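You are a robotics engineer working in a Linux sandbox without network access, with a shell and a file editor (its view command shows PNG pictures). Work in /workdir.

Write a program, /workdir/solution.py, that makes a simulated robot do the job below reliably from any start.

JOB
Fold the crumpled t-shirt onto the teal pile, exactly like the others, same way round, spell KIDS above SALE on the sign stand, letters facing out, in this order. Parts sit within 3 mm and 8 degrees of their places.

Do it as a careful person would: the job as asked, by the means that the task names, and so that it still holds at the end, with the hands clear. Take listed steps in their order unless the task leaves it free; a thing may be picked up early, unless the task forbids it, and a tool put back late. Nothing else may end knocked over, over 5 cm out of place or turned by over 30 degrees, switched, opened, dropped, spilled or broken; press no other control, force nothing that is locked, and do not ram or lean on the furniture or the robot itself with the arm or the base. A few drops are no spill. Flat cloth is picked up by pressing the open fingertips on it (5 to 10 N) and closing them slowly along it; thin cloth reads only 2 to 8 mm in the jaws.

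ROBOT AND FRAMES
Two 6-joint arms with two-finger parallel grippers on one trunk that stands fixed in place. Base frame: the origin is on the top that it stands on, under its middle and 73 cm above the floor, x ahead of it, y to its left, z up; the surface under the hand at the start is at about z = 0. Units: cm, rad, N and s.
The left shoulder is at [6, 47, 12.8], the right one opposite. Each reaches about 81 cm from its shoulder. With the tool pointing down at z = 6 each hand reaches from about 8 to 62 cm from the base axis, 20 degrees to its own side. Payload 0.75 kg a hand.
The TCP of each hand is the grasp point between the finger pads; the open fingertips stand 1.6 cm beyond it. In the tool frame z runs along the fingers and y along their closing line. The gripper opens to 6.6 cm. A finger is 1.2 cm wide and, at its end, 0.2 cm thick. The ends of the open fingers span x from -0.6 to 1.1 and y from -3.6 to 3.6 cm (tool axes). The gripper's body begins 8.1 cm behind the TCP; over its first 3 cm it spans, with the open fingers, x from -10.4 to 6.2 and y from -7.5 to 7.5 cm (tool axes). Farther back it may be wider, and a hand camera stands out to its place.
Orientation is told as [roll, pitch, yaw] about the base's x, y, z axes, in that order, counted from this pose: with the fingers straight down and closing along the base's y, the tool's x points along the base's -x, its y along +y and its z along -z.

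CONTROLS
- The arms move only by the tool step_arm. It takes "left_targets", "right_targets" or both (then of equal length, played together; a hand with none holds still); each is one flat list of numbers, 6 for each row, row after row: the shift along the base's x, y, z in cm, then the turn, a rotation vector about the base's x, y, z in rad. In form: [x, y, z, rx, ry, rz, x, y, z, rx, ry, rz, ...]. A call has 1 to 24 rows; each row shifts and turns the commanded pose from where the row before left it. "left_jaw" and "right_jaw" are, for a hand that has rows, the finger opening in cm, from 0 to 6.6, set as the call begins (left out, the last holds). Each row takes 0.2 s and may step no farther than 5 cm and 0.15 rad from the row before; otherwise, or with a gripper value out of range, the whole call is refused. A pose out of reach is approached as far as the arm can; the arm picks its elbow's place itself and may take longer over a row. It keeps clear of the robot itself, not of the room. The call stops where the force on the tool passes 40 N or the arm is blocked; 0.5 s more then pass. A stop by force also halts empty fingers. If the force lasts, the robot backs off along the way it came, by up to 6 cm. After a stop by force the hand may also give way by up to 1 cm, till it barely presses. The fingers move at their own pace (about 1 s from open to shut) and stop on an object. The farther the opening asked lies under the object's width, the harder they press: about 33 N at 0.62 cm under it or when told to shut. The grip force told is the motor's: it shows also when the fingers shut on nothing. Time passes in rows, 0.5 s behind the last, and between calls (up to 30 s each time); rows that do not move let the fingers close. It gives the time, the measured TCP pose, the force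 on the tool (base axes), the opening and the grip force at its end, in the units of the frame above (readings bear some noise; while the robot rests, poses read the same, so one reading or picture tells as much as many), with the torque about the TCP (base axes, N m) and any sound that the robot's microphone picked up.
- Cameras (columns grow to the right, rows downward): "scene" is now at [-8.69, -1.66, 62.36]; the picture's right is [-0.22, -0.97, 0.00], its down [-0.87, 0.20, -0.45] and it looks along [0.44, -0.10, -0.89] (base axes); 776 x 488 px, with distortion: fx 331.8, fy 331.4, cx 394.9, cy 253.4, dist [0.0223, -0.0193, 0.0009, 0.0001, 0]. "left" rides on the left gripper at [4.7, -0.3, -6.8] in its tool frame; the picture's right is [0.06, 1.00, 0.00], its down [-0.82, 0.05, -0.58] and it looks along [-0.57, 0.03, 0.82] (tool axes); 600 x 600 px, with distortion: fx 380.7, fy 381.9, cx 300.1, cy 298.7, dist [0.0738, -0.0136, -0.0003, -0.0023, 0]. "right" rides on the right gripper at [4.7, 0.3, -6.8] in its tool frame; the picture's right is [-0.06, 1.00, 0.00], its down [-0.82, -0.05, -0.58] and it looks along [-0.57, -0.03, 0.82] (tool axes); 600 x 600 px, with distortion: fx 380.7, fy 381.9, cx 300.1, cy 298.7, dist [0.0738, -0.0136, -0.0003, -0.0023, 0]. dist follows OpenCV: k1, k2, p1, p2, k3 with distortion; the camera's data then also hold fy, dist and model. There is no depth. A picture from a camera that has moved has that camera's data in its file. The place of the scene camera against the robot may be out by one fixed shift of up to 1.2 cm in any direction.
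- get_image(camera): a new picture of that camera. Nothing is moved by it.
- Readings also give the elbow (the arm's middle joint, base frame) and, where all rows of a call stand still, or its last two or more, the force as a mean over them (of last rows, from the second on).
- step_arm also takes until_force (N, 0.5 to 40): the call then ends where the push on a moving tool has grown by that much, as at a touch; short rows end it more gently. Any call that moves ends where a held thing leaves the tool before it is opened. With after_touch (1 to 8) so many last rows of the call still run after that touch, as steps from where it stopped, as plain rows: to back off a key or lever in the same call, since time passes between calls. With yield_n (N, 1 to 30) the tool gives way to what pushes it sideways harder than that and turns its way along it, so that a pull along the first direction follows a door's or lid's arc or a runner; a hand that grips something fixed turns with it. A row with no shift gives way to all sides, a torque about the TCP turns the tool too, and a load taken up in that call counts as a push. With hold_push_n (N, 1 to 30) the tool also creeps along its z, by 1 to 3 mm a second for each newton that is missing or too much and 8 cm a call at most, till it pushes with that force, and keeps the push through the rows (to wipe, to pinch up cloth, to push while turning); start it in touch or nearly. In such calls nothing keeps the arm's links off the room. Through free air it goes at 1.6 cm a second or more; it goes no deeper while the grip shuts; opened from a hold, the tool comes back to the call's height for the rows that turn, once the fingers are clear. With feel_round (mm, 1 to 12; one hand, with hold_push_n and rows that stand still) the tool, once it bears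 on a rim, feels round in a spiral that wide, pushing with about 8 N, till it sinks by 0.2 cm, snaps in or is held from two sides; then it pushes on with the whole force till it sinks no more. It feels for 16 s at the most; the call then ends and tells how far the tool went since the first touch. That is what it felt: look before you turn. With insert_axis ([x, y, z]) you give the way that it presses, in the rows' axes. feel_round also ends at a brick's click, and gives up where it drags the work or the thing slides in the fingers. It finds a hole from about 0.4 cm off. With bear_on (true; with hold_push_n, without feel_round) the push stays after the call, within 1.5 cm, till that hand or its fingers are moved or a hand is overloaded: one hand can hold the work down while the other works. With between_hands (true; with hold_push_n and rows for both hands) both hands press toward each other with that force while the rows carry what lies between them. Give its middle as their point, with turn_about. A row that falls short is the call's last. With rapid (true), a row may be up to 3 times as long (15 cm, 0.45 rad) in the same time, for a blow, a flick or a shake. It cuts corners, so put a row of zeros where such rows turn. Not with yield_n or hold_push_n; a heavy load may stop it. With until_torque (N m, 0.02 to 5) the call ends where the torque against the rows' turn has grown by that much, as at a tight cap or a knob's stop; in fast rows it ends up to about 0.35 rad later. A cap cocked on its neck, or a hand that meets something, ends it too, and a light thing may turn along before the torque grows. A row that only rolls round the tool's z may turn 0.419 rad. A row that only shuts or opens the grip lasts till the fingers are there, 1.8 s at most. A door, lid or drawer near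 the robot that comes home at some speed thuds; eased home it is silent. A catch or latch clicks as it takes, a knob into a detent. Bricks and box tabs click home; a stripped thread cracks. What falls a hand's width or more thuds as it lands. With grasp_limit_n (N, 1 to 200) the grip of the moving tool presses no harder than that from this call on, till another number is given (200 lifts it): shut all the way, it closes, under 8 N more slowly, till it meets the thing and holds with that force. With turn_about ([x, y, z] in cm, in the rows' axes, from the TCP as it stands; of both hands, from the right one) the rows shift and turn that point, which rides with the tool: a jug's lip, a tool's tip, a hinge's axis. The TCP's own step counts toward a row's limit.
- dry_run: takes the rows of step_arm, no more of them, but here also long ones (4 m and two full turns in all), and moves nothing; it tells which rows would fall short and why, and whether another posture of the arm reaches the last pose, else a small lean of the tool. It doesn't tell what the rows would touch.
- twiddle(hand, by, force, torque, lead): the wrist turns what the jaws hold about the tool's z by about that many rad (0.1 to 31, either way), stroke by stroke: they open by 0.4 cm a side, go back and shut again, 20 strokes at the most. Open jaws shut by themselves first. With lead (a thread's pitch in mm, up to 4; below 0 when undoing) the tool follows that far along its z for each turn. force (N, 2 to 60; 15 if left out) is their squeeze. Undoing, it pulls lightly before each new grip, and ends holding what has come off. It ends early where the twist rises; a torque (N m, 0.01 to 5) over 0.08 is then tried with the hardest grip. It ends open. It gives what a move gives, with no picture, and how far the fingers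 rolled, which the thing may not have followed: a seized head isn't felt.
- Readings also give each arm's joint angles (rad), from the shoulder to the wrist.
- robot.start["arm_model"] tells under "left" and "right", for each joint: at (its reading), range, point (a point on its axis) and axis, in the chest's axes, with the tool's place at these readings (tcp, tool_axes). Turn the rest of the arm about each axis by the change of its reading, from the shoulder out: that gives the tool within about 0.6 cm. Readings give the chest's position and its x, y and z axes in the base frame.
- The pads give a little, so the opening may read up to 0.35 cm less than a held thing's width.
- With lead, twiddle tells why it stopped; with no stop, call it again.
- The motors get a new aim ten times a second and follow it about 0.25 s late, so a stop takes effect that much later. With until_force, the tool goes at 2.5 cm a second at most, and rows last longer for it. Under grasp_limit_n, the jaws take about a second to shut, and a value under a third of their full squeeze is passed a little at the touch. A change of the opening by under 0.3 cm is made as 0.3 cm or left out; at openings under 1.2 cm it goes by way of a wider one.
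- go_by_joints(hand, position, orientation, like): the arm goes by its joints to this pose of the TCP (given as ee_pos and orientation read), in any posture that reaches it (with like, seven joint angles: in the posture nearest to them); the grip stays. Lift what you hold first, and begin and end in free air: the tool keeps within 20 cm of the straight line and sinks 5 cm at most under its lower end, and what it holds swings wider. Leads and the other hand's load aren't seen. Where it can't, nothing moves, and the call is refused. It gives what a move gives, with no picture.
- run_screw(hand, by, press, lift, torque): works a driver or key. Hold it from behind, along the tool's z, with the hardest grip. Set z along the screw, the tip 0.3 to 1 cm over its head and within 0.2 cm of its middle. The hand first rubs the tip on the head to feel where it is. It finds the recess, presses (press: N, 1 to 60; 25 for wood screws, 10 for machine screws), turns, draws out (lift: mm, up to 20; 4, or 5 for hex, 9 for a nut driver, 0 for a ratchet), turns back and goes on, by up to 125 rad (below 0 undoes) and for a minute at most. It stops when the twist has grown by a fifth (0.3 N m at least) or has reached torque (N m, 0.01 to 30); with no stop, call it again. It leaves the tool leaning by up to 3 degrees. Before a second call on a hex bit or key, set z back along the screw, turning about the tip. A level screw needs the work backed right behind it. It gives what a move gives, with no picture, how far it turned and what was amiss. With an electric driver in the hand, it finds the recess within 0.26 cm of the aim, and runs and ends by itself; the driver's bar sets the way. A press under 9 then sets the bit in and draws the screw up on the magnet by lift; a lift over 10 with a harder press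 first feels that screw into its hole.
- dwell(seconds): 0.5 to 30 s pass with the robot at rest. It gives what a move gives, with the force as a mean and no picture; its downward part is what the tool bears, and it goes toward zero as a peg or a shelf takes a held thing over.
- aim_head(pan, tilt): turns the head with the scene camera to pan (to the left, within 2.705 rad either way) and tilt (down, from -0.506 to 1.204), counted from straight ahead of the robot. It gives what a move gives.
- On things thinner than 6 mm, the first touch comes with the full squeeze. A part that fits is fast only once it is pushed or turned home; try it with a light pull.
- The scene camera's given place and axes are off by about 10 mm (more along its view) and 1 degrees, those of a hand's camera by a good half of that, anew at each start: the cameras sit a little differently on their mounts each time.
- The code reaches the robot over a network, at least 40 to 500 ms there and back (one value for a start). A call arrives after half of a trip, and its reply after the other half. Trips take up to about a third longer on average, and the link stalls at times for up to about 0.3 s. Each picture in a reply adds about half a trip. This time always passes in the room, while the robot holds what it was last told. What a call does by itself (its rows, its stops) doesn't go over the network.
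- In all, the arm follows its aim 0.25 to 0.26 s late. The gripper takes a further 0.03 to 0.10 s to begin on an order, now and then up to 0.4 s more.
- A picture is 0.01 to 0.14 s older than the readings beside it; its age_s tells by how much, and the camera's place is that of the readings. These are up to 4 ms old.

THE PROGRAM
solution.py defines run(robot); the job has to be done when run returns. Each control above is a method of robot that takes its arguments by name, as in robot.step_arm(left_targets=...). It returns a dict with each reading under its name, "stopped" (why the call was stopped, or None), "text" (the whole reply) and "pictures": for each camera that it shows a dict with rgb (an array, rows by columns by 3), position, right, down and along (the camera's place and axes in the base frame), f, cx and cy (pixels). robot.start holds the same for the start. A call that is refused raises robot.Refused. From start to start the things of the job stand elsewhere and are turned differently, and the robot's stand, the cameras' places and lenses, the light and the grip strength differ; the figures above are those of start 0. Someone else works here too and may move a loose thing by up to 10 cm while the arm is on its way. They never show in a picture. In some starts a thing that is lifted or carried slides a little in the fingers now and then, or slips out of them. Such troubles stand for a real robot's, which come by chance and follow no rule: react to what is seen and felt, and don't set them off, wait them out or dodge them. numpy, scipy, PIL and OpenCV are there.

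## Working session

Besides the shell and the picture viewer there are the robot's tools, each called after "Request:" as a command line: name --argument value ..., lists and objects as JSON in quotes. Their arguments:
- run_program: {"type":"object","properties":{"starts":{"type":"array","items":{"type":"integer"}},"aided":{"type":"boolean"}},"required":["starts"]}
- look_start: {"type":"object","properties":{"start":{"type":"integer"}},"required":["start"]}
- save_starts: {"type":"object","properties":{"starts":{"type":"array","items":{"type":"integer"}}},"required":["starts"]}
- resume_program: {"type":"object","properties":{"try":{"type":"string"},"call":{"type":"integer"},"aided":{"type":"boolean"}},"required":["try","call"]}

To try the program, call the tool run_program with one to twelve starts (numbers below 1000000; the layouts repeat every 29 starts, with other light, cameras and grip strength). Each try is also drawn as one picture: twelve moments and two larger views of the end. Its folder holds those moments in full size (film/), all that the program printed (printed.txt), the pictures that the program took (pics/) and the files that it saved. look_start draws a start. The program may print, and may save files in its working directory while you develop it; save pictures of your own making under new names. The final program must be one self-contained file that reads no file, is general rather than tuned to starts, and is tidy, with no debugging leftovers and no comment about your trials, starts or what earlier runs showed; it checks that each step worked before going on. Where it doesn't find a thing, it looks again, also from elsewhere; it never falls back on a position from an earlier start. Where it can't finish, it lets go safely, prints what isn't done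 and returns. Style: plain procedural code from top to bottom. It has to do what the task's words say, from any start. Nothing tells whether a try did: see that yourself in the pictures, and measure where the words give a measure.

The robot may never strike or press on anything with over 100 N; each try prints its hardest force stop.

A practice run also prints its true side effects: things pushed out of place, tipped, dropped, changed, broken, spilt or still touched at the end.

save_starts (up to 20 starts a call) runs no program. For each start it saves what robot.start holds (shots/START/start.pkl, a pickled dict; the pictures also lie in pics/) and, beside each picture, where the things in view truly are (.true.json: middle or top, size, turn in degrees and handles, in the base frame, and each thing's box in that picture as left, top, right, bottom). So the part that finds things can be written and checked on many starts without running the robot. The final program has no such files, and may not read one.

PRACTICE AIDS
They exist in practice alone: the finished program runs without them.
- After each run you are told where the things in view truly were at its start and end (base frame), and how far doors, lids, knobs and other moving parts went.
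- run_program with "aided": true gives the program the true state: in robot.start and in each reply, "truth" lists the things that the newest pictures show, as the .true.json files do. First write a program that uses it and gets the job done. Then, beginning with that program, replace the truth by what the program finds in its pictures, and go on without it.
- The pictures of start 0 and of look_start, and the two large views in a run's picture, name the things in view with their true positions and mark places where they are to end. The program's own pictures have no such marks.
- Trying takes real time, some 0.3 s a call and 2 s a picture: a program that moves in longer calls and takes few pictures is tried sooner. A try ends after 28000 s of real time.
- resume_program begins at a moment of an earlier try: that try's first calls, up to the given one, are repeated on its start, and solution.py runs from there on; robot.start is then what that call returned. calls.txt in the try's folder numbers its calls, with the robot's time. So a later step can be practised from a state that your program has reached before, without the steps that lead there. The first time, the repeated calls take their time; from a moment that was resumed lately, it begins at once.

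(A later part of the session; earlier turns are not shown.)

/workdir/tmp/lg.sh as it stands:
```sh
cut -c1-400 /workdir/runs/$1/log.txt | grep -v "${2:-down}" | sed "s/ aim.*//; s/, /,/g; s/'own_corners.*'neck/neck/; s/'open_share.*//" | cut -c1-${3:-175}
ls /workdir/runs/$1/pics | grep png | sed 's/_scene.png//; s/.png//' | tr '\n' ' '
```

```bash
cd /workdir; cat src/a_motion.py src/d_stand.py
```

```text
import itertools
import re
import cv2
import numpy as np
from scipy.ndimage import binary_fill_holes, gaussian_filter1d
from scipy.optimize import least_squares, minimize
from scipy.spatial.transform import Rotation as Rot

# Lengths are in cm and angles in rad. A pose is (x, y, z, roll, lean x, lean y): the roll about
# a thing's own z, and the way in which its underside leans from straight down. A hand's fingers
# point along its own -z and close along its y, and its camera rides on its -x side.
LEFT, RIGHT = HANDS = ('left', 'right')
SIDE = {LEFT: 1, RIGHT: -1}
OTHER = {LEFT: RIGHT, RIGHT: LEFT}
SHOULDER = {h: np.array([6., 47. * SIDE[h], 12.8]) for h in HANDS}
PI = np.pi
OPEN = 6.6
S = {}


class Trouble(Exception):
    """A step has not worked."""


# ---------------------------------------------------------------- geometry

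def wrap(angle, period=2 * PI):
    return (angle + period / 2) % period - period / 2


def unit(angle):
    return np.array([np.cos(angle), np.sin(angle)])


def bearing(v):
    return np.arctan2(v[1], v[0])


def turned(points, angle):
    return np.asarray(points, float) @ np.array([unit(angle), unit(angle + PI / 2)])


def norm(v):
    return np.linalg.norm(v, axis=-1)


def attitude(pose):
    return Rot.from_rotvec([pose[5], -pose[4], 0]) * Rot.from_euler('z', pose[3])


def pose_of(point, turn, near):
    down = turn.apply([0, 0, -1])
    lean = unit(bearing(down)) * np.arccos(np.clip(-down[2], -1, 1))
    roll = (attitude([0, 0, 0, 0, *lean]).inv() * turn).as_rotvec()[2]
    return np.r_[point, near + wrap(roll - near), lean]


def upright(x, y, z, roll):
    return np.array([x, y, z, roll, 0, 0], float)


def placed(points, pose):
    """Points of a thing's own frame, in the base frame."""
    return np.asarray(points, float) @ attitude(pose).as_matrix().T + pose[:3]


def local(points, pose):
    return (np.asarray(points, float) - pose[:3]) @ attitude(pose).as_matrix()


def shifted(pose, point, roll=0):
    return np.r_[placed(point, pose), pose[3] + roll, pose[4:]]


def carried(pose, old, new):
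    """Where a thing gets to when it rides on another that goes from an old pose to a new one."""
    turn = attitude(new) * attitude(old).inv() * attitude(pose)
    return pose_of(placed(local(pose[:3], old), new), turn, pose[3] + new[3] - old[3])


# ---------------------------------------------------------------- moving the arms

def azimuth(hand, point):
    return bearing(np.asarray(point[:2]) - SHOULDER[hand][:2])


def roll_for(hand, point, closing):
    """The roll nearest to the arm's own at which the fingers close along a bearing."""
    return azimuth(hand, point) + wrap(closing - PI / 2 - azimuth(hand, point), PI)


def measured(hand):
    point = S['reading'][hand + '_ee_pos']
    near = S['aim'][hand][3] if hand in S['aim'] else azimuth(hand, point)
    return pose_of(point, Rot.from_euler('xyz', S['reading'][hand + '_orientation']), near)


def width(hand):
    return S['reading'][hand + '_width']


def pointing(lean):
    angle = norm(lean)[..., None]
    return np.concatenate([lean * np.sinc(angle / PI), -np.cos(angle)], -1)


def within_reach(hand, point, leans):
    """Which leans the arm can take at a point, clear of the trunk and with its elbow kept in."""
    fingers = pointing(leans)
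    wrist = point - 20 * fingers - SHOULDER[hand]
    span, way = norm(wrist), np.arctan2(wrist[:, 1], wrist[:, 0])
    slope = np.arcsin(wrist[:, 2] / span) + np.arccos(np.minimum((span ** 2 + 30.6 ** 2 - 30 ** 2) / (61.2 * span), 1))
    elbow = 30.6 * np.c_[np.cos(slope) * np.cos(way), np.cos(slope) * np.sin(way), np.sin(slope)]
    forearm = (wrist - elbow) / 30
    under = np.cross(np.c_[-np.sin(way), np.cos(way), 0 * way], forearm)
    return ((span > 14) & (span < np.interp(point[2], (10, 45), (58.5, 54))) & (wrist[:, 0] > 1.8 + .235 * abs(wrist[:, 1]))
            & (slope > .2) & (elbow[:, 1] + SHOULDER[hand][1] > min(-49, point[1]))
            & ((forearm * fingers).sum(1) > np.cos(2.11)) & ((under * fingers).sum(1) > .1))


def reachable(hand, pose):
    """The pose with the nearest lean that the arm can take."""
    if within_reach(hand, pose[:3], pose[None, 4:])[0]:
        return pose
    lean = pose[4:]
    for span in (2.2, .2, .03):
        leans = lean + np.mgrid[-1:1:61j, -1:1:61j].reshape(2, -1).T * span
        leans = leans[within_reach(hand, pose[:3], leans)]
        if len(leans):
            lean = leans[norm(leans - pose[4:]).argmin()]
    return np.r_[pose[:4], lean]


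def tip_at(hand, pose):
    """The pose that brings the fingertips, rather than the TCP, to a place."""
    pose = np.array(pose, float)
    return np.r_[pose[:3] - 1.6 * pointing(reachable(hand, pose)[4:]), pose[3:]]


def fingertip(hand):
    return placed([0, 0, -1.6], measured(hand))


def rows_of(track):
    axes = Rot.concatenate([attitude(pose) for pose in track])
    return np.c_[np.diff(track[:, :3], axis=0), (axes[1:] * axes[:-1].inv()).as_rotvec()]


def plan(ways, step):
    """Cuts each hand's way into poses one row apart, the hands keeping in time."""
    tracks = {h: S['aim'][h][None] for h in ways}
    for goals in zip(*ways.values()):
        legs = {}
        for h, goal in zip(ways, goals):
            start = tracks[h][-1]
            end = reachable(h, np.r_[goal, [start[3], 0, 0][len(goal) - 3:]].astype(float))
            legs[h] = np.linspace(start, end, 2 + int(max(norm(end[:3] - start[:3]) / 4, norm(end[3:] - start[3:]) / .3)))
        marks = np.linspace(0, 1, max(len(leg) for leg in legs.values()))
        for h, leg in legs.items():
            legs[h] = np.array([reachable(h, p) if 0 < m < 1 else p for m, p in zip(marks, np.linspace(leg[0], leg[-1], len(marks)))])
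        effort = [np.maximum(norm(d[:, :3]) / step, (abs(d[:, 3]) ** 2 + norm(d[:, 4:]) ** 2) ** .5 / .135)
                  for d in (np.diff(leg, axis=0) for leg in legs.values())]
        clock = np.r_[0, np.cumsum(np.max(effort, 0) + 1e-6)]
        for count in range(int(np.ceil(clock[-1] - .001)) or 1, 400):
            ticks = np.linspace(0, clock[-1], count + 1)
            cut = {h: np.array([np.interp(ticks, clock, column) for column in leg.T]).T for h, leg in legs.items()}
            if all(norm(rows_of(c)[:, 3:]).max() < .149 for c in cut.values()):
                break
        tracks = {h: np.r_[tracks[h], cut[h][1:]] for h in ways}
    return tracks


def send(rows, jaw=None, **options):
    for h in rows:
        options[h + '_targets'] = [float(v) for v in np.ravel(rows[h])]
        if jaw is not None:
            options[h + '_jaw'] = jaw
    S['reading'] = S['robot'].step_arm(**options)
    return S['reading']


def follow(ways, step=4.5, jaw=None, detours=5, **options):
    """Takes the hands through their poses. False where they were stopped or fell short."""
    tracks = plan(ways, step)
    last = len(next(iter(tracks.values()))) - 1
    for first in range(0, last, 24):
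        reply = send({h: rows_of(tracks[h][first:first + 25]) for h in ways}, jaw, **options)
        short = re.search(r'as far as the arm can: row (\d+)', reply['text'])
        if reply['stopped'] or short:
            S['aim'].update({h: measured(h) for h in ways})
            done = first + int(short[1]) if short else last
            if reply['stopped'] or done >= last or not detours:
                return False
            rest = {h: tracks[h][min(done + 2, last):] for h in ways}
            return follow(rest, 4.99, jaw, detours - 1, **options)
    S['aim'].update({h: tracks[h][-1] for h in ways})
    return True


def move(hand, *poses, **options):
    return follow({hand: poses}, **options)


def hold(hands, rows=1, jaw=None, **options):
    return send({h: np.zeros((rows, 6)) for h in hands}, jaw, **options)


def settle(hands, within=.3, tries=2):
    """Makes up for the sag and the friction of the joints."""
    for _ in range(tries):
        miss = {h: np.clip(S['aim'][h][:3] - measured(h)[:3], -2.5, 2.5) for h in hands}
        if max(norm(m) for m in miss.values()) > within:
            send({h: np.r_[miss[h], 0, 0, 0] for h in hands})


def rise(hands, height, **options):
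    return follow({h: [S['aim'][h] + [0, 0, max(0, height - S['aim'][h][2]), 0, 0, 0]] for h in hands}, **options)


def park(hands=HANDS):
    """Takes the hands out of the head camera's view of the table."""
    if min(S['aim'][h][2] for h in hands) < 15:
        rise(hands, 16)
    follow({h: [(24, 44 * SIDE[h], 32, 0)] for h in hands})


# ---------------------------------------------------------------- moving the stand

STAND_GRIP = np.array([0, -2.8, 4.3])
STAND_ASIDE = upright(9.2, 26.5, 0, PI / 2)


def grip_stand(stand, goal):
    """Takes the stand by its upper tier. Gives the hand's roll against the stand."""
    turns = [(half, *(wrap(p[3] + half - azimuth(LEFT, p)) for p in (stand, goal))) for half in (0, PI)]
    half, twist, _ = min(turns, key=lambda turn: max(abs(turn[1]), abs(turn[2])))
    roll = azimuth(LEFT, stand) + twist
    above = shifted(upright(*stand[:3], roll), [-2.5, 0, 18])
    rise([LEFT], 18)
    move(LEFT, above, jaw=5.6)
    stand, match = stand_from_above(LEFT, stand)
    for attempt in range(5):
        if match < .55:
            raise Trouble('the hand does not see the stand')
        hover = shifted(stand, STAND_GRIP + [0, 0, 4])
        hover[3] = roll + wrap(stand[3] + half - roll)
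        if attempt and norm(hover[:2] - measured(LEFT)[:2]) < .25:
            break
        move(LEFT, hover, step=3)
        settle([LEFT], .15)
        view = look(LEFT)
        stand, match = fit_edges(view, edge_picture(view, finger_shapes(LEFT)), STAND + set_blocks(), stand, np.array([.7, .7, .4, .03, .02, .02]))
    if not move(LEFT, S['aim'][LEFT] - [0, 0, 4, 0, 0, 0], step=1, until_force=20):
        raise Trouble('the fingers do not go down beside the stand')
    hold([LEFT], 1, 0)
    print('grip', stand, match, width(LEFT)) #dbg
    if abs(width(LEFT) - 3.5) > .4:
        raise Trouble('the stand is not in the grip')
    return half


def carry_stand(goal, by, lift):
    """Sets the stand down at a goal, turning it at a place where there is room."""
    up = np.array([0, 0, lift, 0, 0, 0])
    for _ in range(5):
        stand = find(see_stand, 'the stand')
        if norm((stand - goal)[:2]) < 3.2 and abs(wrap(stand[3] - goal[3])) < .25:
            return stand
        try:
            half = grip_stand(stand, goal)
            start = S['aim'][LEFT]
            end = np.r_[placed(STAND_GRIP, goal)[:2], start[2:]]
            end[3] = azimuth(LEFT, end) + wrap(goal[3] + half - azimuth(LEFT, end))
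            move(LEFT, start + up, np.r_[by, start[2:]] + up, np.r_[by, end[2:]] + up, end + up, step=2.5)
            if width(LEFT) > 2:
                settle([LEFT])
                move(LEFT, np.r_[S['aim'][LEFT][:2], start[2] - .1, S['aim'][LEFT][3:]], step=1.2)
        except Trouble as trouble:
            print(trouble)
        hold([LEFT], 1, 5.6)
        rise([LEFT], 14, step=3)
        park([LEFT])
    raise Trouble('the stand cannot be moved')
```

```bash
cd /workdir; cat src/h_sign.py dev/k1.py dev/shim.py
```

```text
# ---------------------------------------------------------------- spelling the sign

WORDS = 'KIDS' 'SALE'
STAND_AT_HAND = upright(26, -3.5, 0, PI / 2)
BLOCK_GRIP = np.array([0, 0, 3.2])
LOOKOUTS = ((-6, 0), (-15, -3), (-2, -7), (-3, 8), (-15, -11), (-13, 14), (-24, 0), (-3, 22), (-18, 30), (0, 36))
UP = np.array([0, 0, 1., 0, 0, 0])
NOWHERE = np.zeros(6)


def find_block(letter):
    """Looks over the tray and round it from one place after another, till a letter shows."""
    for offset in LOOKOUTS:
        if letter in S['blocks']:
            break
        spot = S['tray'].mean(0) + offset
        rise([RIGHT], 14)
        move(RIGHT, (*spot, 19, 0), jaw=OPEN)
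        for seen, pose in see_blocks(look(RIGHT), np.r_[spot + [4, 0], 3.3], 14, finger_shapes(RIGHT)):
            print('see', seen, pose) #dbg
            if (abs(local(pose[:3], S['stand'])[:2]) > [7, 5]).any():
                S['blocks'].setdefault(seen, pose)
    if letter not in S['blocks']:
        raise Trouble('cannot find the letter ' + letter)
    return S['blocks'].pop(letter)


def wrist_roll(pose):
    """The pose with its roll counted so that the right wrist can take it."""
    way = azimuth(RIGHT, pose)
    return np.r_[pose[:3], way + wrap(pose[3] - way), pose[4:]]


def over_block(block, offset):
    """A pose of the hand with its fingers along a block's front and back."""
    return wrist_roll(shifted(block, BLOCK_GRIP + offset, PI * (abs(wrap(block[3] - azimuth(RIGHT, block))) > 2.6)))


def follow_block(letter, block, starts, doubt):
    """Looks at a block that should be near a pose. Gives the view and the block's pose."""
    view = look(RIGHT)
    picture = edge_picture(view, finger_shapes(RIGHT))
    block, match = max((fit_edges(view, picture, BLOCK, shifted(block, [x, y, 0]), doubt * np.array([1, 1, 1, .15, .09, .09]))
                        for x in starts for y in starts), key=lambda fit: fit[1])
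    fits = read_top(view, block)
    print('hover', block, match, fits[letter, 0], max(fits.values()), local(measured(RIGHT)[:3], block)) #dbg
    if match < .5 or max(fits.values()) > max(.8, fits[letter, 0] + .2):
        raise Trouble('the block is not where it was')
    return view, block


def approach_block(letter, block):
    """Comes near a block from its front or its back, to see which it is. Gives the block's pose."""
    side = np.sign(local([20, -20, 0], block)[1])
    rise([RIGHT], 14)
    move(RIGHT, over_block(upright(*block[:4]), [0, 7.5 * side, 9]), jaw=OPEN)
    view, block = follow_block(letter, block, (-1.3, 0, 1.3), .5)
    return shifted(block, [0, 0, 0], PI * (letter in 'SI' and facing(view, block) < 0))


def grip_block(letter, block):
    """Takes a block by its front and back. Gives its pose in the hand."""
    for attempt in range(5):
        hover = over_block(block, [0, 0, 2.7])
        move(RIGHT, *[hover + 4 * UP] * (attempt == 0), hover, step=3, jaw=3.5)
        settle([RIGHT], .2)
        _, block = follow_block(letter, block, (0,), .4)
        off = local(measured(RIGHT)[:3], block) - BLOCK_GRIP
        if abs(off[0]) < .3 and abs(off[1]) < .25:
            break
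    S['aim'][RIGHT][:3] = measured(RIGHT)[:3]
    if not move(RIGHT, S['aim'][RIGHT] - off[2] * UP, step=1):
        raise Trouble('the fingers do not go down beside the block')
    settle([RIGHT], .3, 1)
    hold([RIGHT], 1, 0)
    show('grip', RIGHT) #dbg
    if abs(width(RIGHT) - 2.1) > .35:
        raise Trouble('the block is not in the grip')
    return upright(*-BLOCK_GRIP, PI * (np.cos(block[3] - hover[3]) < 0))


def block_in_hand(view, held):
    """The pose of the block in the hand; it may have slid or tipped between the fingers."""
    if width(RIGHT) < 1.7:
        raise Trouble('the block has slipped out')
    picture, hand = edge_picture(view), measured(RIGHT)
    guesses = [carried(held, np.r_[0, 0, -1, 0, 0, 0], np.r_[0, 0, -1, 0, tip, 0]) for tip in (0, -.25, .25)]
    block, match = max((fit_edges(view, picture, BLOCK, carried(guess, NOWHERE, hand), np.array([.3, .3, .4, .02, .07, .07])) for guess in guesses),
                       key=lambda fit: fit[1])
    print('held', carried(block, hand, NOWHERE), match) #dbg
    if match < .5:
        raise Trouble('the block does not sit well in the hand')
    return carried(block, hand, NOWHERE)


def off_pocket(view, block, doubt):
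    """Finds the stand in a view, and gives a block's pose from the next pocket."""
    picture = edge_picture(view, finger_shapes(RIGHT) + [placed(corners(BLOCK[0]), block)])
    stand, match = fit_edges(view, picture, STAND + set_blocks(), S['stand'], doubt * np.array([1, 1, 1, .07, .06, .06]))
    off = carried(block, shifted(stand, POCKETS[S['set']]), NOWHERE)
    print('aim', off, match, stand) #dbg
    if match < .5:
        raise Trouble('the hand does not see the stand')
    S['stand'] = stand
    return np.r_[off[:3], wrap(off[3]), off[4:]]


def sight_block(held, doubt=.3):
    view = look(RIGHT)
    held = block_in_hand(view, held)
    return held, off_pocket(view, carried(held, NOWHERE, measured(RIGHT)), doubt)


def over_pocket(held, height):
    """The pose of the hand that has its block at a height over the next pocket."""
    return wrist_roll(carried(NOWHERE, held, shifted(S['stand'], POCKETS[S['set']] + [0, 0, height])))


def set_block(held):
    """Stands the held block in the next pocket and lets go. Gives its pose, as seen from just above."""
    rise([RIGHT], 13, step=2.5)
    high = over_pocket(held, 11 - POCKETS[S['set']][2])
    move(RIGHT, high, over_pocket(held, 3.8))
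    held, off = sight_block(held, .7)
    for attempt in range(8):
        # The joints stick, so each try comes down the same way from above, shifted by the last one's miss.
        S['aim'][RIGHT] = start = measured(RIGHT)
        lift = [start + (3.8 - off[2]) * UP, over_pocket(held, 3.8)] * (attempt > 0)
        move(RIGHT, *lift, over_pocket(held, 1.35), step=1.3)
        held, off = sight_block(held)
        if (abs(off[[0, 1, 3]]) < np.array([.18, .12, .045]) * (1 + attempt / 6)).all():
            S['aim'][RIGHT] = measured(RIGHT)
            move(RIGHT, over_pocket(held, -.25), step=.8)
            held, off = sight_block(held)
            if off[2] < .33 and abs(off[0]) < .2:
                break
    else:
        raise Trouble('the block does not go into its pocket')
    block = carried(held, NOWHERE, measured(RIGHT))
    hold([RIGHT], 1, 3.1)
    move(RIGHT, S['aim'][RIGHT] + 3.2 * UP, step=1.5)
    return block


def seat_block(letter, held):
    """Sets a block, and takes it up again while it does not sit flat in its pocket."""
    for _ in range(3):
        view, block = follow_block(letter, set_block(held), (0,), .3)
        off = off_pocket(view, block, .3)
        if (abs(off) < [.25, .2, .22, .08, .07, .07]).all():
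            return
        held = grip_block(letter, block)
    raise Trouble('the block does not sit in its pocket')


def put_block_aside():
    """Stands a block that the hand still holds on the table, between the stand and the tray."""
    if 1.7 < width(RIGHT) < 2.6:
        rise([RIGHT], 13, step=2.5)
        move(RIGHT, (20, -20, 13), (20, -20, 5))
        move(RIGHT, (20, -20, 2.8), step=.8)
        hold([RIGHT], 1, 4)
    rise([RIGHT], 16, step=2.5)


def survey_stand():
    """Has the stand brought within the right hand's reach, and finds it with that hand's camera."""
    park([RIGHT])
    stand = carry_stand(STAND_AT_HAND, (26, 6), 3 if S['set'] == 0 else 1.2)
    move(RIGHT, wrist_roll(shifted(stand, [-2.5, 0, 18])), jaw=OPEN)
    S['stand'], match = stand_from_above(RIGHT, stand)
    print('stand', S['stand'], match) #dbg
    if match < .55:
        raise Trouble('the hand does not see the stand')
    S['blocks'] = dict(see_blocks(look(RIGHT), placed(POCKETS[S['set']] + [0, 0, 3], S['stand']), 2))


def spell():
    """Sets the letters one by one, and takes a fresh look at everything where a step fails."""
    sure = False
    for letter in WORDS:
        print('LETTER', letter) #dbg
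        for _ in range(4):
            try:
                if not sure:
                    survey_stand()
                seat_block(letter, grip_block(letter, approach_block(letter, find_block(letter))))
                sure = True
                break
            except Trouble as trouble:
                print(trouble)
                put_block_aside()
                sure = False
        else:
            raise Trouble('the letter %s is not set' % letter)
        S['set'] += 1
    rise([RIGHT], 16, step=2.5)
    park([RIGHT])

def clear_shirt():
    take_tip(LEFT, lambda cells, size: cells.mean(0), above=14)
    x, y = S['aim'][LEFT][:2]
    move(LEFT, (x, y, 40), (58, 6, 36), (58, 6, 9))
    let_go([LEFT])


def run(robot):
    init(robot)
    calibrate()
    S['pile'] = find(see_pile, 'the pile')
    S['tray'] = find(see_tray, 'the tray')
    S['home'] = find(see_stand, 'the stand')
    dump()
    try:
        clear_shirt()
        S['until'] = UNTIL
        spell()
        look('scene')
        truth('sign stand')
        p = carry_stand(S['home'], STAND_AT_HAND[:2], 1.2)
        print('home', p, S['home'])
    except (Trouble, Late) as t:
        print('TROUBLE', repr(t))
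    dump()
UNTIL = 600


import builtins, pickle, time
class Late(Exception): pass
def print(*a):
    with open('log.txt', 'a') as f:
        builtins.print('[%.0f]' % S['reading']['t'], *[np.round(x, 2).tolist() if isinstance(x, (np.ndarray, float, np.floating)) else x for x in a], file=f)
log = print
_send = send
def send(rows, jaw=None, **options):
    if S['reading']['t'] > S.get('until', 1e9):
        raise Late
    r = _send(rows, jaw, **options)
    extra = [l.split('can: ')[-1][:70] for l in r['text'].split('\n') if 'out of reach' in l or 'sound' in l]
    if r['stopped'] and 'force' in r['stopped']:
        builtins.print(r['text'], file=open('stops.txt', 'a'))
    if r['stopped'] or extra:
        log('STOP', (r['stopped'] or '').replace('the force on the tool passed its limit', 'F').split('(the readings')[0], extra, *[measured(h) for h in rows])
    return r
def show(tag, *hs):
    r = S['reading']
    for h in hs:
        log(tag, h, measured(h), 'w', r[h + '_width'], 'F', r[h + '_wrist_force'], 'aim', S['aim'][h][:3])
def truth(*names):
    T = S['robot'].get_image(camera='scene').get('truth') or []
    for t in T:
        if t['name'] in names:
            log('TRUE', t['name'][:6], {k: v for k, v in t.items() if k not in ('name', 'size', 'box', 'foot_top_z')})
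    return T
def init(robot):
    S.update(robot=robot, reading=robot.start, aim={}, fix={}, set=0)
    S['aim'].update({h: measured(h) for h in HANDS})
def dump(name='S.pkl'):
    pickle.dump({k: v for k, v in S.items() if k not in ('robot', 'reading', 'aim')}, open(name, 'wb'))
```

```bash
cd /workdir; cat src/b_see.py src/c_things.py src/g_letters.py
```

```text
# ---------------------------------------------------------------- pictures

def look(camera):
    view = dict(S['robot'].get_image(camera=camera)['pictures'][camera])
    view['at'] = np.array(view['position'], float)
    view['axes'] = np.array([view['right'], view['down'], view['along']], float)
    return corrected(view, S['fix'].get(camera, np.zeros(6)))


def corrected(view, fix):
    """The view with its camera shifted and turned, both in the camera's own axes."""
    return dict(view, at=view['at'] + fix[:3] @ view['axes'], axes=Rot.from_rotvec(fix[3:]).as_matrix() @ view['axes'])


def project(view, points):
    local = (np.asarray(points, float) - view['at']) @ view['axes'].T
    x, y = (local[..., i] / np.maximum(local[..., 2], .1) for i in (0, 1))
    k1, k2, p1, p2, _ = view.get('dist', np.zeros(5))
    r2 = np.minimum(x * x + y * y, 2.5)
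    radial = 1 + k1 * r2 + k2 * r2 * r2
    u = x * radial + 2 * p1 * x * y + p2 * (r2 + 2 * x * x)
    v = y * radial + p1 * (r2 + 2 * y * y) + 2 * p2 * x * y
    return np.stack([view['f'] * u + view['cx'], view.get('fy', view['f']) * v + view['cy']], -1)


def level_grid(xs, ys, z, cell):
    x, y = np.meshgrid(np.arange(*xs, cell), np.arange(*ys, cell), indexing='ij')
    return np.stack([x, y, np.full_like(x, z)], -1)


def sample(view, grid, image=None):
    """What the picture shows at a grid of points."""
    pixels = project(view, grid).astype(np.float32)
    image = np.asarray(view['rgb'] if image is None else image, np.float32)
    return cv2.remap(image, pixels[..., 0], pixels[..., 1], cv2.INTER_LINEAR)


def tinted(view, grid=None):
    """Red, green and blue as shares of the table's own, in the picture or at a grid of points."""
    rgb = np.asarray(view['rgb'], np.float32) if grid is None else sample(view, grid)
    return np.moveaxis(rgb / S['table'], -1, 0)


def blobs(mask, least=1):
    """The connected parts of a mask, the largest first."""
    count, labels, stats, _ = cv2.connectedComponentsWithStats(mask.astype(np.uint8))
    return [labels == i for i in 1 + np.argsort(-stats[1:, 4]) if stats[i, 4] >= least]


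def solid_part(mask, gap):
    """A mask with its narrow gaps closed and its holes filled."""
    return binary_fill_holes(cv2.morphologyEx(np.uint8(mask), cv2.MORPH_CLOSE, np.ones((gap, gap))))


def corners(box):
    return np.array(list(itertools.product(*box)), float)


def cover(view, shapes, margin=0):
    """The part of the picture that some convex shapes take up, each given by its corners."""
    mask = np.zeros(view['rgb'].shape[:2], np.uint8)
    for shape in shapes:
        cv2.fillConvexPoly(mask, cv2.convexHull(project(view, shape).astype(np.int32)), 1)
    return cv2.dilate(mask, np.ones((2 * margin + 1,) * 2)) > 0


def finger_shapes(hand):
    gap = width(hand) / 2
    finger = np.r_[corners([(-.5, .5), (gap, gap + .2), (-1.6,)]), corners([(-2.5, 4), (gap, gap + 3), (4,)])]
    return [placed(finger * [1, side, 1], measured(hand)) for side in (1, -1)]


# ---------------------------------------------------------------- setting the cameras right

def camera_fix(view, marks, doubt, noise):
    """The shift and turn of a camera that bring known points onto their pixels."""
    def misses(fix):
        seen = project(corrected(view, fix), [point for point, _ in marks]) - [pixel for _, pixel in marks]
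        return np.r_[seen.ravel() / noise, fix / doubt]
    return least_squares(misses, np.zeros(6), loss='soft_l1', f_scale=1.5).x


def fingertip_mark(view, empty, pose):
    """Where the tip of a shut hand shows to the head, found against a picture without the hand."""
    tip = placed([0, 0, -1.6], pose)
    guess = project(view, tip)
    ahead = guess - project(view, pose[:3])
    green, before = tinted(view)[1], tinted(empty)[1]
    spots = np.argwhere(cv2.blur(1. * ((green < .62 * before) & (green < .5)), (2, 2)) > .7)[:, ::-1] - .5
    spots = spots[norm(spots - guess) < 28]
    if len(spots) < 20:
        return None
    ahead = ahead / norm(ahead)
    reach = spots @ ahead
    pixel = spots[reach > reach.max() - 5].mean(0)
    pixel = pixel + (reach.max() + .5 - pixel @ ahead) * ahead
    return (tip, pixel) if norm(pixel - guess) < 22 else None


def own_fingertip_marks(hand, view):
    """Where the corners of the open fingertips show to the hand's own camera, over the bare table."""
    grey = cv2.GaussianBlur(view['rgb'].mean(2), (0, 0), .8)
    marks = []
    for side in (1, -1):
        tip = np.array([0, side * width(hand) / 2, -1.6])
        middle, inward, near = project(view, placed([tip, tip - [0, side, 0], tip - [1, 0, 0]], measured(hand)))
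        inward, near = ((p - middle) / norm(p - middle) for p in (inward, near))
        left, top = middle.astype(int) - 60
        patch = grey[top:top + 120, left:left + 120]
        spots = np.argwhere(blobs(patch < np.percentile(patch, [2, 70]).mean())[0])[:, ::-1] + [left, top]
        for x, way in ((-.5, near + .9 * inward), (.5, inward - .2 * near)):
            reach = spots @ way
            marks.append((placed(tip + [x, 0, 0], measured(hand)), spots[reach > reach.max() - .7].mean(0)))
    return marks


def calibrate():
    """Sets all three cameras right by where they see the fingertips."""
    S['robot'].aim_head(pan=0, tilt=.95)
    park()
    empty = look('scene')
    S['table'] = np.median(sample(empty, level_grid((10, 60), (-20, 20), 0, 1)), (0, 1))
    marks = []
    for x, y, z, back, inward in ((12, 20, 17, .8, .2), (36, 12, 17, 0, .6), (52, 9, 7, 0, .6)):
        for height in sorted({17, z}, reverse=True):
            follow({h: [(x, y * SIDE[h], height, 0, -back, -inward * SIDE[h])] for h in HANDS}, jaw=0)
        view = look('scene')
        marks += filter(None, [fingertip_mark(view, empty, measured(h)) for h in HANDS])
    if len(marks) < 3:
        raise Trouble('the head camera does not see the hands')
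    S['fix']['scene'] = camera_fix(empty, marks, [.9, .9, 1.3, .015, .015, .015], 2)
    follow({h: [(50, 12 * SIDE[h], 8, 0)] for h in HANDS}, jaw=OPEN)
    hold(HANDS, 2, OPEN)
    for hand in HANDS:
        view = look(hand)
        S['fix'][hand] = camera_fix(view, own_fingertip_marks(hand, view), [.5, .5, .6, .008, .008, .008], 1)
    park()


# ---------------------------------------------------------------- finding rigid things

# A solid is a list of boxes, each given by its spans in x, y and z. The stand and the blocks
# face their own +y, and the pile has its collars toward its own +x.
PITCH = 3.2
TIERS = ((-2.8, 4.6), (2.8, .8))
STAND_OUTLINE = [((-6.8, 6.8), (-4.5, 4.5), (0, .8))] + [((-6.8, 6.8), (y - 1.8, y + 1.8), (0, z + .7)) for y, z in TIERS]
STAND = (STAND_OUTLINE[:1] + [((-6.8, 6.8), (-4.5, -1.1), (.8, 4.6))]
         + [((-6.8, 6.8), (y + dy - .25, y + dy + .25), (z, z + .7)) for y, z in TIERS for dy in (-1.55, 1.55)]
         + [((x - .3, x + .3), (y - 1.3, y + 1.3), (z, z + .44)) for y, z in TIERS for x in np.arange(-2, 3) * PITCH])
POCKETS = [np.array([x * PITCH, y, z]) for y, z in TIERS for x in (1.5, .5, -.5, -1.5)]
BLOCK = [((-1.2, 1.2), (-1.1, 1.1), (0, 3))]
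PILE = [((-11.2, 9.9), (-9.2, 9.2), (0, 4))]
PILE_TOP = 4.2


def fit_outline(view, mask, solid, guess):
    """The pose on the table at which a solid's outline covers a mask best, and how well it does."""
    corner = np.array([columns.min(), rows.min()]) - 30
    patch = np.pad(mask, 30)[rows.min():rows.max() + 61, columns.min():columns.max() + 61]
    shapes = np.array([corners(box) for box in solid])

    def misfit(place):
        drawn = np.zeros(patch.shape, np.uint8)
        for pixels in project(view, placed(shapes, upright(*place[:2], 0, place[2]))):
            cv2.fillConvexPoly(drawn, cv2.convexHull(((pixels - corner) * 16).astype(np.int32)), 255, cv2.LINE_AA, 4)
        drawn = drawn / 255
        return 1 - drawn[patch].sum() / (patch.sum() + drawn[~patch].sum())

    simplex = np.array(guess) + np.r_[np.zeros((1, 3)), np.diag([1.2, 1.2, .2])]
    best = minimize(misfit, guess, method='Nelder-Mead', options=dict(initial_simplex=simplex, xatol=.02, fatol=.001))
    return upright(*best.x[:2], 0, wrap(best.x[2])), 1 - best.fun


def visible_edges(solid, eye):
    """Points along those edges of a solid that an eye sees, and the edges' directions."""
    low, high = np.moveaxis(np.array(solid, float), -1, 0)
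    points, ways = [], []
    for box in solid:
        for a, b in itertools.combinations(corners(box), 2):
            if np.count_nonzero(a - b) == 1:
                count = max(1, int(norm(b - a) / .25))
                points += list(np.linspace(a, b, 2 * count + 1)[1::2])
                ways += count * [(b - a) / norm(b - a)]
    points, ways = np.array(points)[:, None], np.array(ways)[:, None]
    beside = [points + .02 * (i * np.roll(ways, 1, 2) + j * np.roll(ways, 2, 2)) for i in (-1, 1) for j in (-1, 1)]
    sharp = sum(((p > low) & (p < high)).all(2).any(1) for p in beside) % 2 == 1
    enter, leave = np.sort([(bound - points) / (eye - points + 1e-9) for bound in (low + .01, high - .01)], 0)
    keep = sharp & ~(leave.min(2) > np.maximum(enter.max(2), 0)).any(1)
    return points[keep, 0], ways[keep, 0]


def edge_picture(view, hidden=()):
    """Brightness and tint, left blank where other things stand in front."""
    red, green, blue = np.moveaxis(np.log(view['rgb'].astype(np.float32) + 15), -1, 0)
    picture = np.dstack([cv2.GaussianBlur(green, (0, 0), .9), cv2.GaussianBlur(2 * red - green - blue, (0, 0), 1.3)])
    picture[cover(view, hidden, 5)] = np.nan
    return picture


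def fit_edges(view, picture, solid, guess, doubt):
    """The pose near a guess at which a solid's edges lie best on a picture's, and how well they do."""
    points, ways = visible_edges(solid, local(view['at'], guess))
    offsets, each = np.arange(-70., 71), np.arange(len(points))
    change, seeds = np.zeros(6), np.random.default_rng(0).normal(size=(600, 6)) * [1.3, 1.3, 1, 1, 1, 1]
    for blurs in ((4, 4, 3, 3, 2, 2, 1.5), (2, 1.5, 1.5, 1, 1, 1)):
        pose = guess + change * doubt
        pixels = project(view, placed(points, pose))
        along = project(view, placed(points + .1 * ways, pose)) - pixels
        normals = along[:, ::-1] * [1, -1] / norm(along)[:, None]
        slopes = np.transpose([((project(view, placed(points, pose + d / 10)) - pixels) * normals).sum(1) * 10 for d in np.diag(doubt)])
        lines = (pixels[:, None] + offsets[:, None] * normals[:, None]).astype(np.float32)
        shades = cv2.remap(picture, lines[..., 0], lines[..., 1], cv2.INTER_LINEAR, borderValue=(np.nan,) * 2)
        steps = norm(np.gradient(shades, axis=1))
        crest = (steps > np.roll(steps, 1, 1)) & (steps >= np.roll(steps, -1, 1))
        edges = np.where(crest, steps ** 2 / (steps ** 2 + .03 ** 2), np.where(np.isnan(steps), .08, 0))
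        for blur in blurs:
            weights, sums = (gaussian_filter1d(e, blur, axis=1) * blur * 2.5 for e in (edges * crest, edges * crest * offsets))
            spots = np.clip(np.rint(seeds @ slopes.T) + 70, 0, 140).astype(int)
            firmness = weights[each, spots] @ (slopes[:, :, None] * slopes[:, None]).reshape(-1, 36)
            pulls = sums[each, spots] @ slopes - 4 * blur ** 2 * change
            seeds = np.linalg.solve(firmness.reshape(-1, 6, 6) + 4 * blur ** 2 * np.eye(6), pulls[..., None])[..., 0]
        scores = (gaussian_filter1d(edges, 1.5, axis=1) * 3.76)[each, spots].sum(1) - ((seeds + change) ** 2).sum(1)
        change = change + seeds[scores.argmax()]
        seeds = np.random.default_rng(0).normal(size=(200, 6)) * .25
    seen = ~np.isnan(steps[:, 70])
    return guess + change * doubt, (scores.max() - .3 * (~seen).sum()) / max(seen.sum(), 40)


def table_blobs(view, mask, areas):
    """The parts of a mask that lie over the table and have a fitting size, each with its middle."""
    grid = level_grid((2, 58), (-30, 66), 2.5, .5)
    for blob in blobs(cv2.medianBlur(mask.astype(np.uint8), 5), 400):
        blob = solid_part(blob, 9)
        cells = grid[sample(view, grid, blob) > .5]
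        if areas[0] < len(cells) / 4 < areas[1]:
            yield blob, cells.mean(0)[:2]


def teal(red, green, blue):
    return (red < .8 * green) & (blue < 1.19 * green) & (blue > .93 * green) & (green > .15)


def set_blocks():
    """The blocks that have been set in the stand, as boxes of its own frame."""
    return [BLOCK[0] + pocket[:, None] for pocket in POCKETS[:S['set']]]


def see_stand(view):
    red, green, _ = (cv2.blur(shade, (3, 3)) for shade in tinted(view))
    table = cv2.morphologyEx(np.minimum(green, 1.3), cv2.MORPH_CLOSE, np.ones((111, 111)))
    plain, shiny = (green < .58) & (red > 1.1 * green), (green < .64 * table) & (red > green + .025)
    letters = (cv2.morphologyEx(red - green, cv2.MORPH_TOPHAT, np.ones((15, 15))) > .1) & (S['set'] > 0)
    letters = cv2.dilate(np.uint8(letters), np.ones((5, 5))) > 0
    fits = [fit_outline(view, blob, STAND_OUTLINE + set_blocks(), (*middle, turn))
            for mask in (plain, shiny) for blob, middle in table_blobs(view, mask | letters, (90, 260))
            for turn in np.arange(8) * PI / 4]
    pose, match = max(fits, key=lambda fit: fit[1], default=(None, 0))
    S['match'] = match #dbg
    return pose if match > .78 else None


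def stand_from_above(hand, guess):
    """The stand's pose as a hand's camera sees it, with all of it in view."""
    view = look(hand)
    picture = edge_picture(view, finger_shapes(hand))
    fits = [fit_edges(view, picture, STAND + set_blocks(), shifted(guess, [x, y, 0]), np.array([.7, .7, .5, .06, .05, .05]))
            for x in (-2.4, 0, 2.4) for y in (-2.4, 0, 2.4)]
    best = max(fits, key=lambda fit: fit[1])[0]
    # The pockets repeat, so the edges also fit one pocket along; there the outline takes in bright table.
    poses = [shifted(best, [x, 0, 0]) for x in (0, -PITCH, PITCH)]
    masks = [[cover(view, [placed(corners(box), pose) for box in solid]) for solid in (STAND_OUTLINE, set_blocks())] for pose in poses]
    shades = [picture[stand & ~blocks, 0] for stand, blocks in masks]
    best = poses[np.argmax([np.nansum(np.nanmedian(shades[0]) + .35 - shade) for shade in shades])]
    return fit_edges(view, picture, STAND + set_blocks(), best, np.array([.4, .4, .5, .03, .04, .04]))


def see_pile(view, least_y=30, height=4):
    fits = [fit_outline(view, blob, [(*PILE[0][:2], (0, height))], (*middle, 0))
            for blob, middle in table_blobs(view, teal(*tinted(view)), (380, 850)) if middle[1] > least_y]
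    pose, match = max(fits, key=lambda fit: fit[1], default=(None, 0))
    return pose if match > .75 else None


def see_tray(view):
    """The tray's outline on the table."""
    grid = level_grid((8, 58), (-62, 0), 1, .5)
    red, green, blue = tinted(view, grid)
    trays = blobs(cv2.medianBlur(np.uint8((blue > 1.2 * green) & (red < .9 * green) & (green > .15)), 3), 300)
    return cv2.boxPoints(cv2.minAreaRect(grid[trays[0], :2].astype(np.float32))) if trays else None


def find(see, name):
    """Looks for a thing with the head, if need be with the hands away and the head turned."""
    for pan in (0, 0, .25, -.25):
        if pan:
            S['robot'].aim_head(pan=pan, tilt=.95)
        thing = see(look('scene'))
        if pan:
            S['robot'].aim_head(pan=0, tilt=.95)
        if thing is not None:
            return thing
        park()
    raise Trouble('cannot find ' + name)


# ---------------------------------------------------------------- reading the blocks

STROKES = {
    'K': [[(-.56, .7), (-.56, -.7)], [(-.4, -.15), (.48, .72)], [(-.05, .1), (.55, -.7)]],
    'I': [[(0, .7), (0, -.7)]],
    'D': [[(-.56, .68), (.05, .68), (.43, .45), (.57, 0), (.43, -.45), (.05, -.68), (-.56, -.68), (-.56, .68)]],
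    'S': [[(.5, .42), (.3, .66), (-.05, .7), (-.42, .6), (-.52, .35), (-.3, .13), (.3, -.08), (.52, -.35), (.38, -.63), (0, -.72),
           (-.4, -.64), (-.58, -.42)]],
    'A': [[(-.58, -.7), (0, .72), (.58, -.7)], [(-.4, -.3), (.4, -.3)]],
    'L': [[(-.45, .72), (-.45, -.68), (.55, -.68)]],
    'E': [[(.5, .7), (-.52, .7), (-.52, -.7), (.52, -.7)], [(-.52, 0), (.4, 0)]]}
FACE = level_grid((-1.1, 1.15), (-1.1, 1.15), 3, .1)
ROUND = np.float32(norm(FACE[..., :2]) < 1.08)


def glyph(letter, roll):
    """A letter as it shows on top of a rolled block, made ready for matching."""
    drawn = np.zeros((150, 150), np.float32)
    cv2.polylines(drawn, [np.int32(75.5 - 50 * np.array(line)) for line in STROKES[letter]], False, 1., 12)
    ink = cv2.remap(cv2.GaussianBlur(drawn, (0, 0), 4), np.float32(75 + 50 * turned(FACE[..., :2], -roll)), None, cv2.INTER_LINEAR)
    ink = (ink - np.average(ink, weights=ROUND)) * ROUND
    return np.float32(ink / np.linalg.norm(ink))


def redness(view, grid):
    return np.log(sample(view, grid) + 15) @ np.float32([1, -.5, -.5])


def letter_matches(view, grid, rolls):
    """For each letter and each roll: how well it fits at each point of a grid."""
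    ink = cv2.morphologyEx(redness(view, grid), cv2.MORPH_TOPHAT, np.ones((8, 8)))
    sums, squares = (cv2.filter2D(image, -1, ROUND) for image in (ink, ink * ink))
    spread = np.sqrt(squares - sums ** 2 / ROUND.sum() + .3)
    return {(letter, roll): cv2.filter2D(ink, -1, glyph(letter, roll)) / spread for letter in STROKES for roll in rolls}


def read_top(view, block):
    """How well each letter fits on top of a block, in each of the four ways round."""
    matches = letter_matches(view, placed(level_grid((-1.4, 1.45), (-1.4, 1.45), 3, .1), block), np.arange(4) * PI / 2)
    return {kind: match[11:-11, 11:-11].max() for kind, match in matches.items()}


def facing(view, pose):
    """1 where a block faces its own +y and -1 where it faces the other way, going by the face that the camera sees."""
    eye = local(view['at'], pose) - [0, 0, 1.5]
    side = np.sign(eye[1])
    wall = placed(level_grid((-.9, .9), (.7, 2.4), 1.1 * side, .06)[..., [0, 2, 1]], pose)
    ink = np.diff(np.percentile(redness(view, wall), (30, 93)))[0]
    print('ink', ink, (abs(eye[1]) - 1.1) / norm(eye)) #dbg
    return side * np.sign(ink - .1)


def see_blocks(view, middle, reach, hidden=()):
    """The upright blocks near a point that lies about as high as their tops, each with its letter."""
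    grid = middle + level_grid((-reach, reach), (-reach, reach), 0, .1)
    matches = letter_matches(view, grid, np.arange(36) * PI / 18)
    best, picture, found = np.max(list(matches.values()), 0), edge_picture(view, hidden), []
    for i, j in np.argwhere((best > .66) & (best == cv2.dilate(best, np.ones((21, 21))))):
        _, roll = max(matches, key=lambda kind: matches[kind][i, j])
        block, match = fit_edges(view, picture, BLOCK, upright(*grid[i, j] - [0, 0, 3], roll), np.array([.4, .4, .6, .08, .06, .06]))
        fits = read_top(view, block)
        letter, roll = max(fits, key=fits.get)
        rival = max(fits[kind] for kind in fits if kind[0] != letter)
        S.get('cands', []).append((letter, block, fits[letter, roll], match, rival)) #dbg
        if match > .45 and fits[letter, roll] > max(.8, rival + .12) and all(norm((block - other)[:2]) > 1 for _, other in found):
            found.append((letter, shifted(block, [0, 0, 0], roll)))
    # The letter on a block's front can pass for the top of another block.
    outlines = [cover(view, [placed(corners(BLOCK[0]), pose)]) for _, pose in found]
    return [(letter, pose) for letter, pose in found if sample(view, placed([[[0, 0, 3]]], pose), sum(outlines)) < 1.5]
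```

```bash
cd /workdir/tmp; sh lg.sh 058_start55 'see\|hover\|held\|grip right' 130| head -90; sh lg.sh 058_start60 'see\|hover\|held\|grip right' 130 | tail -40; cat raw.py
```

```text
[29] down left [34.23,-9.26,3.7,-1.1,0.17,-0.33] w 5.43 F [0.4,0.0,7.5]
[35] nip left [34.0,-9.26,3.23,-1.11,0.16,-0.32] w 0.66 F [-2.4,6.9,5.7]
[50] LETTER K
[67] grip [32.52,16.76,0.3,1.18,-0.04,-0.03] 0.79 3.57
[83] stand [25.72,-4.18,-0.21,1.55,-0.02,-0.01] 0.92
[104]
[106]
[108]
[110]
[112]
[114]
[114] LETTER I
[119] ink 0.56 0.34
[133]
[135]
[136]
[140]
[140] LETTER D
[157]
[158]
[160]
[164]
[164] LETTER S
[167] ink 0.51 0.36
[181]
[183]
[184]
[188]
[188] LETTER S
[209] ink 0.5 0.35
[219]
[221]
[223]
[225]
[229]
[229] LETTER A
[248]
[249]
[252]
[254]
[255]
[258]
[258] LETTER L
[276]
[278]
[280]
[282]
[286]
[286] LETTER E
[303]
[305]
[306]
[311]
[316] TRUE sign s {'centre': [26.2,-3.9,2.7],'yaw': -94.0,'tilt': 0}
[335] grip [25.81,-4.09,0.39,1.56,-0.06,-0.02] 0.79 3.57
[349] home [36.27,17.94,0.0,0.97,0.0,0.0] [34.33,17.49,0.0,1.07,0.0,0.0]
000_left 000_right 000 003 005 007 010 013_left 014_right 018 019 020 021 037 041_left 044_left 048_left 060 062_right 063_right 067_right 071_right 074_right 081_right 083_right 085_right 088_right 090_right 093_right 097_right 100_right 104_right 111_right 114_right 116_right 119_right 123_right 125_right 131_right 133_right 135_right 138_right 142_right 146_right 149_right 156_right 158_right 160_right 164_right 167_right 170_right 174_right 177_right 181_right 184_right 189_right 192_right 194_right 196_right 199_right 203_right 206_right 210_right 217_right 219_right 221_right 223_right 225_right 228_right 232_right 235_right 238_right 244_right 247_right 249_right 251_right 254_right 257_right 261_right 265_right 271_right 273_right 275_right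 279_right 282 283 284 287_left 291_left 295_left 307 [140]
[140] LETTER D
[152]
[153]
[154]
[158]
[158] LETTER S
[161] ink 0.5 0.29
[169]
[170]
[171]
[174]
[174] LETTER S
[183] ink 0.49 0.29
[193]
[194]
[196]
[198]
[200]
[202]
[202] LETTER A
[215]
[216]
[218]
[220]
[222]
[222] LETTER L
[236]
[237]
[238]
[242]
[242] LETTER E
[256]
[257]
[258]
[262]
[268] TRUE sign s {'centre': [26.1,-3.4,2.7],'yaw': -91.0,'tilt': 0}
[281] grip [26.25,-3.79,-0.3,1.56,0.01,0.02] 0.76 3.55
[293] home [37.29,26.8,0.0,1.61,0.0,0.0] [36.47,26.16,0.0,1.62,0.0,0.0]
000_left 000_right 000 003 005 007 010 013_left 014_right 018 019 020 021 035 038_left 042_left 048 051_left 056_left 060_left 073 075_right 076_right 080_right 084_right 088_right 094_right 096_right 098_right 100_right 104_right 108_right 111_right 117_right 119_right 122_right 125_right 129_right 132_right 138_right 140_right 142_right 145_right 149_right 151_right 156_right 159_right 161_right 164_right 167_right 171_right 174_right 180_right 182_right 184_right 186_right 188_right 191_right 195_right 198_right 204_right 206_right 208_right 210_right 213_right 216_right 220_right 225_right 227_right 229_right 233_right 236_right 240_right 247_right 249_right 251_right 254_right 257 258 259 262_left 266_left 277 # usage: raw.py scale ncols x0,x1,y0,y1 RUN:start:i,j,k
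import sys,glob
from dev import *
k=float(sys.argv[1]); n=int(sys.argv[2]); x0,x1,y0,y1=[int(v) for v in sys.argv[3].split(',')]; rows=[]
for a in sys.argv[4:]:
    run,s,idx=a.split(':',2)
    for i in idx.split(','):
        f=glob.glob(f'/workdir/runs/{run}_start{s}/pics/{int(i):03d}_*.png')[0]
        im=cv2.resize(cv2.imread(f)[y0:y1,x0:x1,::-1],None,fx=k,fy=k,interpolation=cv2.INTER_AREA if k<1 else cv2.INTER_CUBIC)
        cv2.putText(im,f'{s}:{i}',(2,12),0,.45,(255,255,0)); rows.append(im)
save('m',grid(rows,min(n,len(rows))))
```

```bash
cd /workdir/tmp; grep -A12 'LETTER L' ../runs/058_start55/log.txt | cut -c1-200; grep -A14 'LETTER L' ../runs/058_start55/log.txt | tail -3 | cut -c1-200; python raw.py .6 4 0,600,0,600 058:55:254,279,287,295 058:60:254,262,266 058:78:39,48,52,84,93; tail -22 ../runs/058_start60/calls.txt | cut -c1-200
```

```text
[258] LETTER L
[262] hover [39.95, -49.94, -0.01, 1.45, 0.0, 0.01] 0.88 0.9399999976158142 0.9399999976158142 [0.52, 7.91, 12.49]
[266] hover [39.84, -50.34, 0.21, 1.45, -0.01, 0.0] 0.87 0.7699999809265137 0.7699999809265137 [0.39, -0.05, 5.64]
[268] hover [39.82, -50.31, 0.24, 1.45, -0.01, 0.0] 0.92 0.7599999904632568 0.7599999904632568 [-0.01, -0.01, 5.81]
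[271] grip right [39.96, -50.39, 3.4, 1.45, -0.0, 0.02] w 2.1 F [2.2, 0.6, 5.3] aim [39.88, -50.34, 3.44]
[276] held [-0.09, 0.09, -3.17, 0.01, 0.0, 0.01] 0.93
[276] aim [0.06, -0.39, 3.77, 0.0, -0.01, 0.0] 0.66 [26.08, -4.22, -0.31, 1.54, -0.04, -0.0]
[278] held [-0.12, 0.09, -3.17, 0.0, -0.01, 0.01] 0.92
[278] aim [-0.31, 0.19, 1.23, 0.0, 0.01, 0.01] 0.71 [26.19, -4.07, -0.34, 1.53, -0.04, -0.02]
[280] held [-0.08, 0.07, -3.12, 0.01, -0.0, 0.01] 0.93
[280] aim [0.21, 0.02, 1.6, 0.0, 0.01, 0.0] 0.74 [26.17, -4.11, -0.32, 1.54, -0.04, -0.02]
[282] held [-0.08, 0.02, -3.09, 0.0, 0.0, 0.0] 0.94
[282] aim [0.02, -0.03, -0.09, -0.02, 0.01, -0.02] 0.71 [26.21, -4.05, -0.35, 1.54, -0.05, -0.02]
[282] aim [0.02, -0.03, -0.09, -0.02, 0.01, -0.02] 0.71 [26.21, -4.05, -0.35, 1.54, -0.05, -0.02]
[286] hover [23.35, -5.5, 0.5, 1.53, -0.02, -0.02] 0.95 0.8899999856948853 0.8899999856948853 [-0.63, 0.13, 4.42]
[286] aim [0.03, -0.04, -0.11, -0.01, -0.0, -0.02] 0.77 [26.13, -4.04, -0.32, 1.54, -0.04, -0.02]
226 264.1 s step_arm
227 267.5 s step_arm
228 267.6 s get_image
229 267.8 s get_image
230 267.9 s get_image
231 269.3 s step_arm
232 272.2 s step_arm
233 272.3 s get_image
234 275.3 s step_arm
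235 276.1 s step_arm
236 276.9 s step_arm
237 277.0 s get_image
238 279.4 s step_arm
239 280.6 s step_arm
240 284.8 s step_arm
241 285.5 s step_arm
242 286.5 s step_arm
243 287.5 s step_arm
244 288.9 s step_arm
245 289.7 s step_arm
246 292.7 s step_arm
247 292.8 s get_image
```

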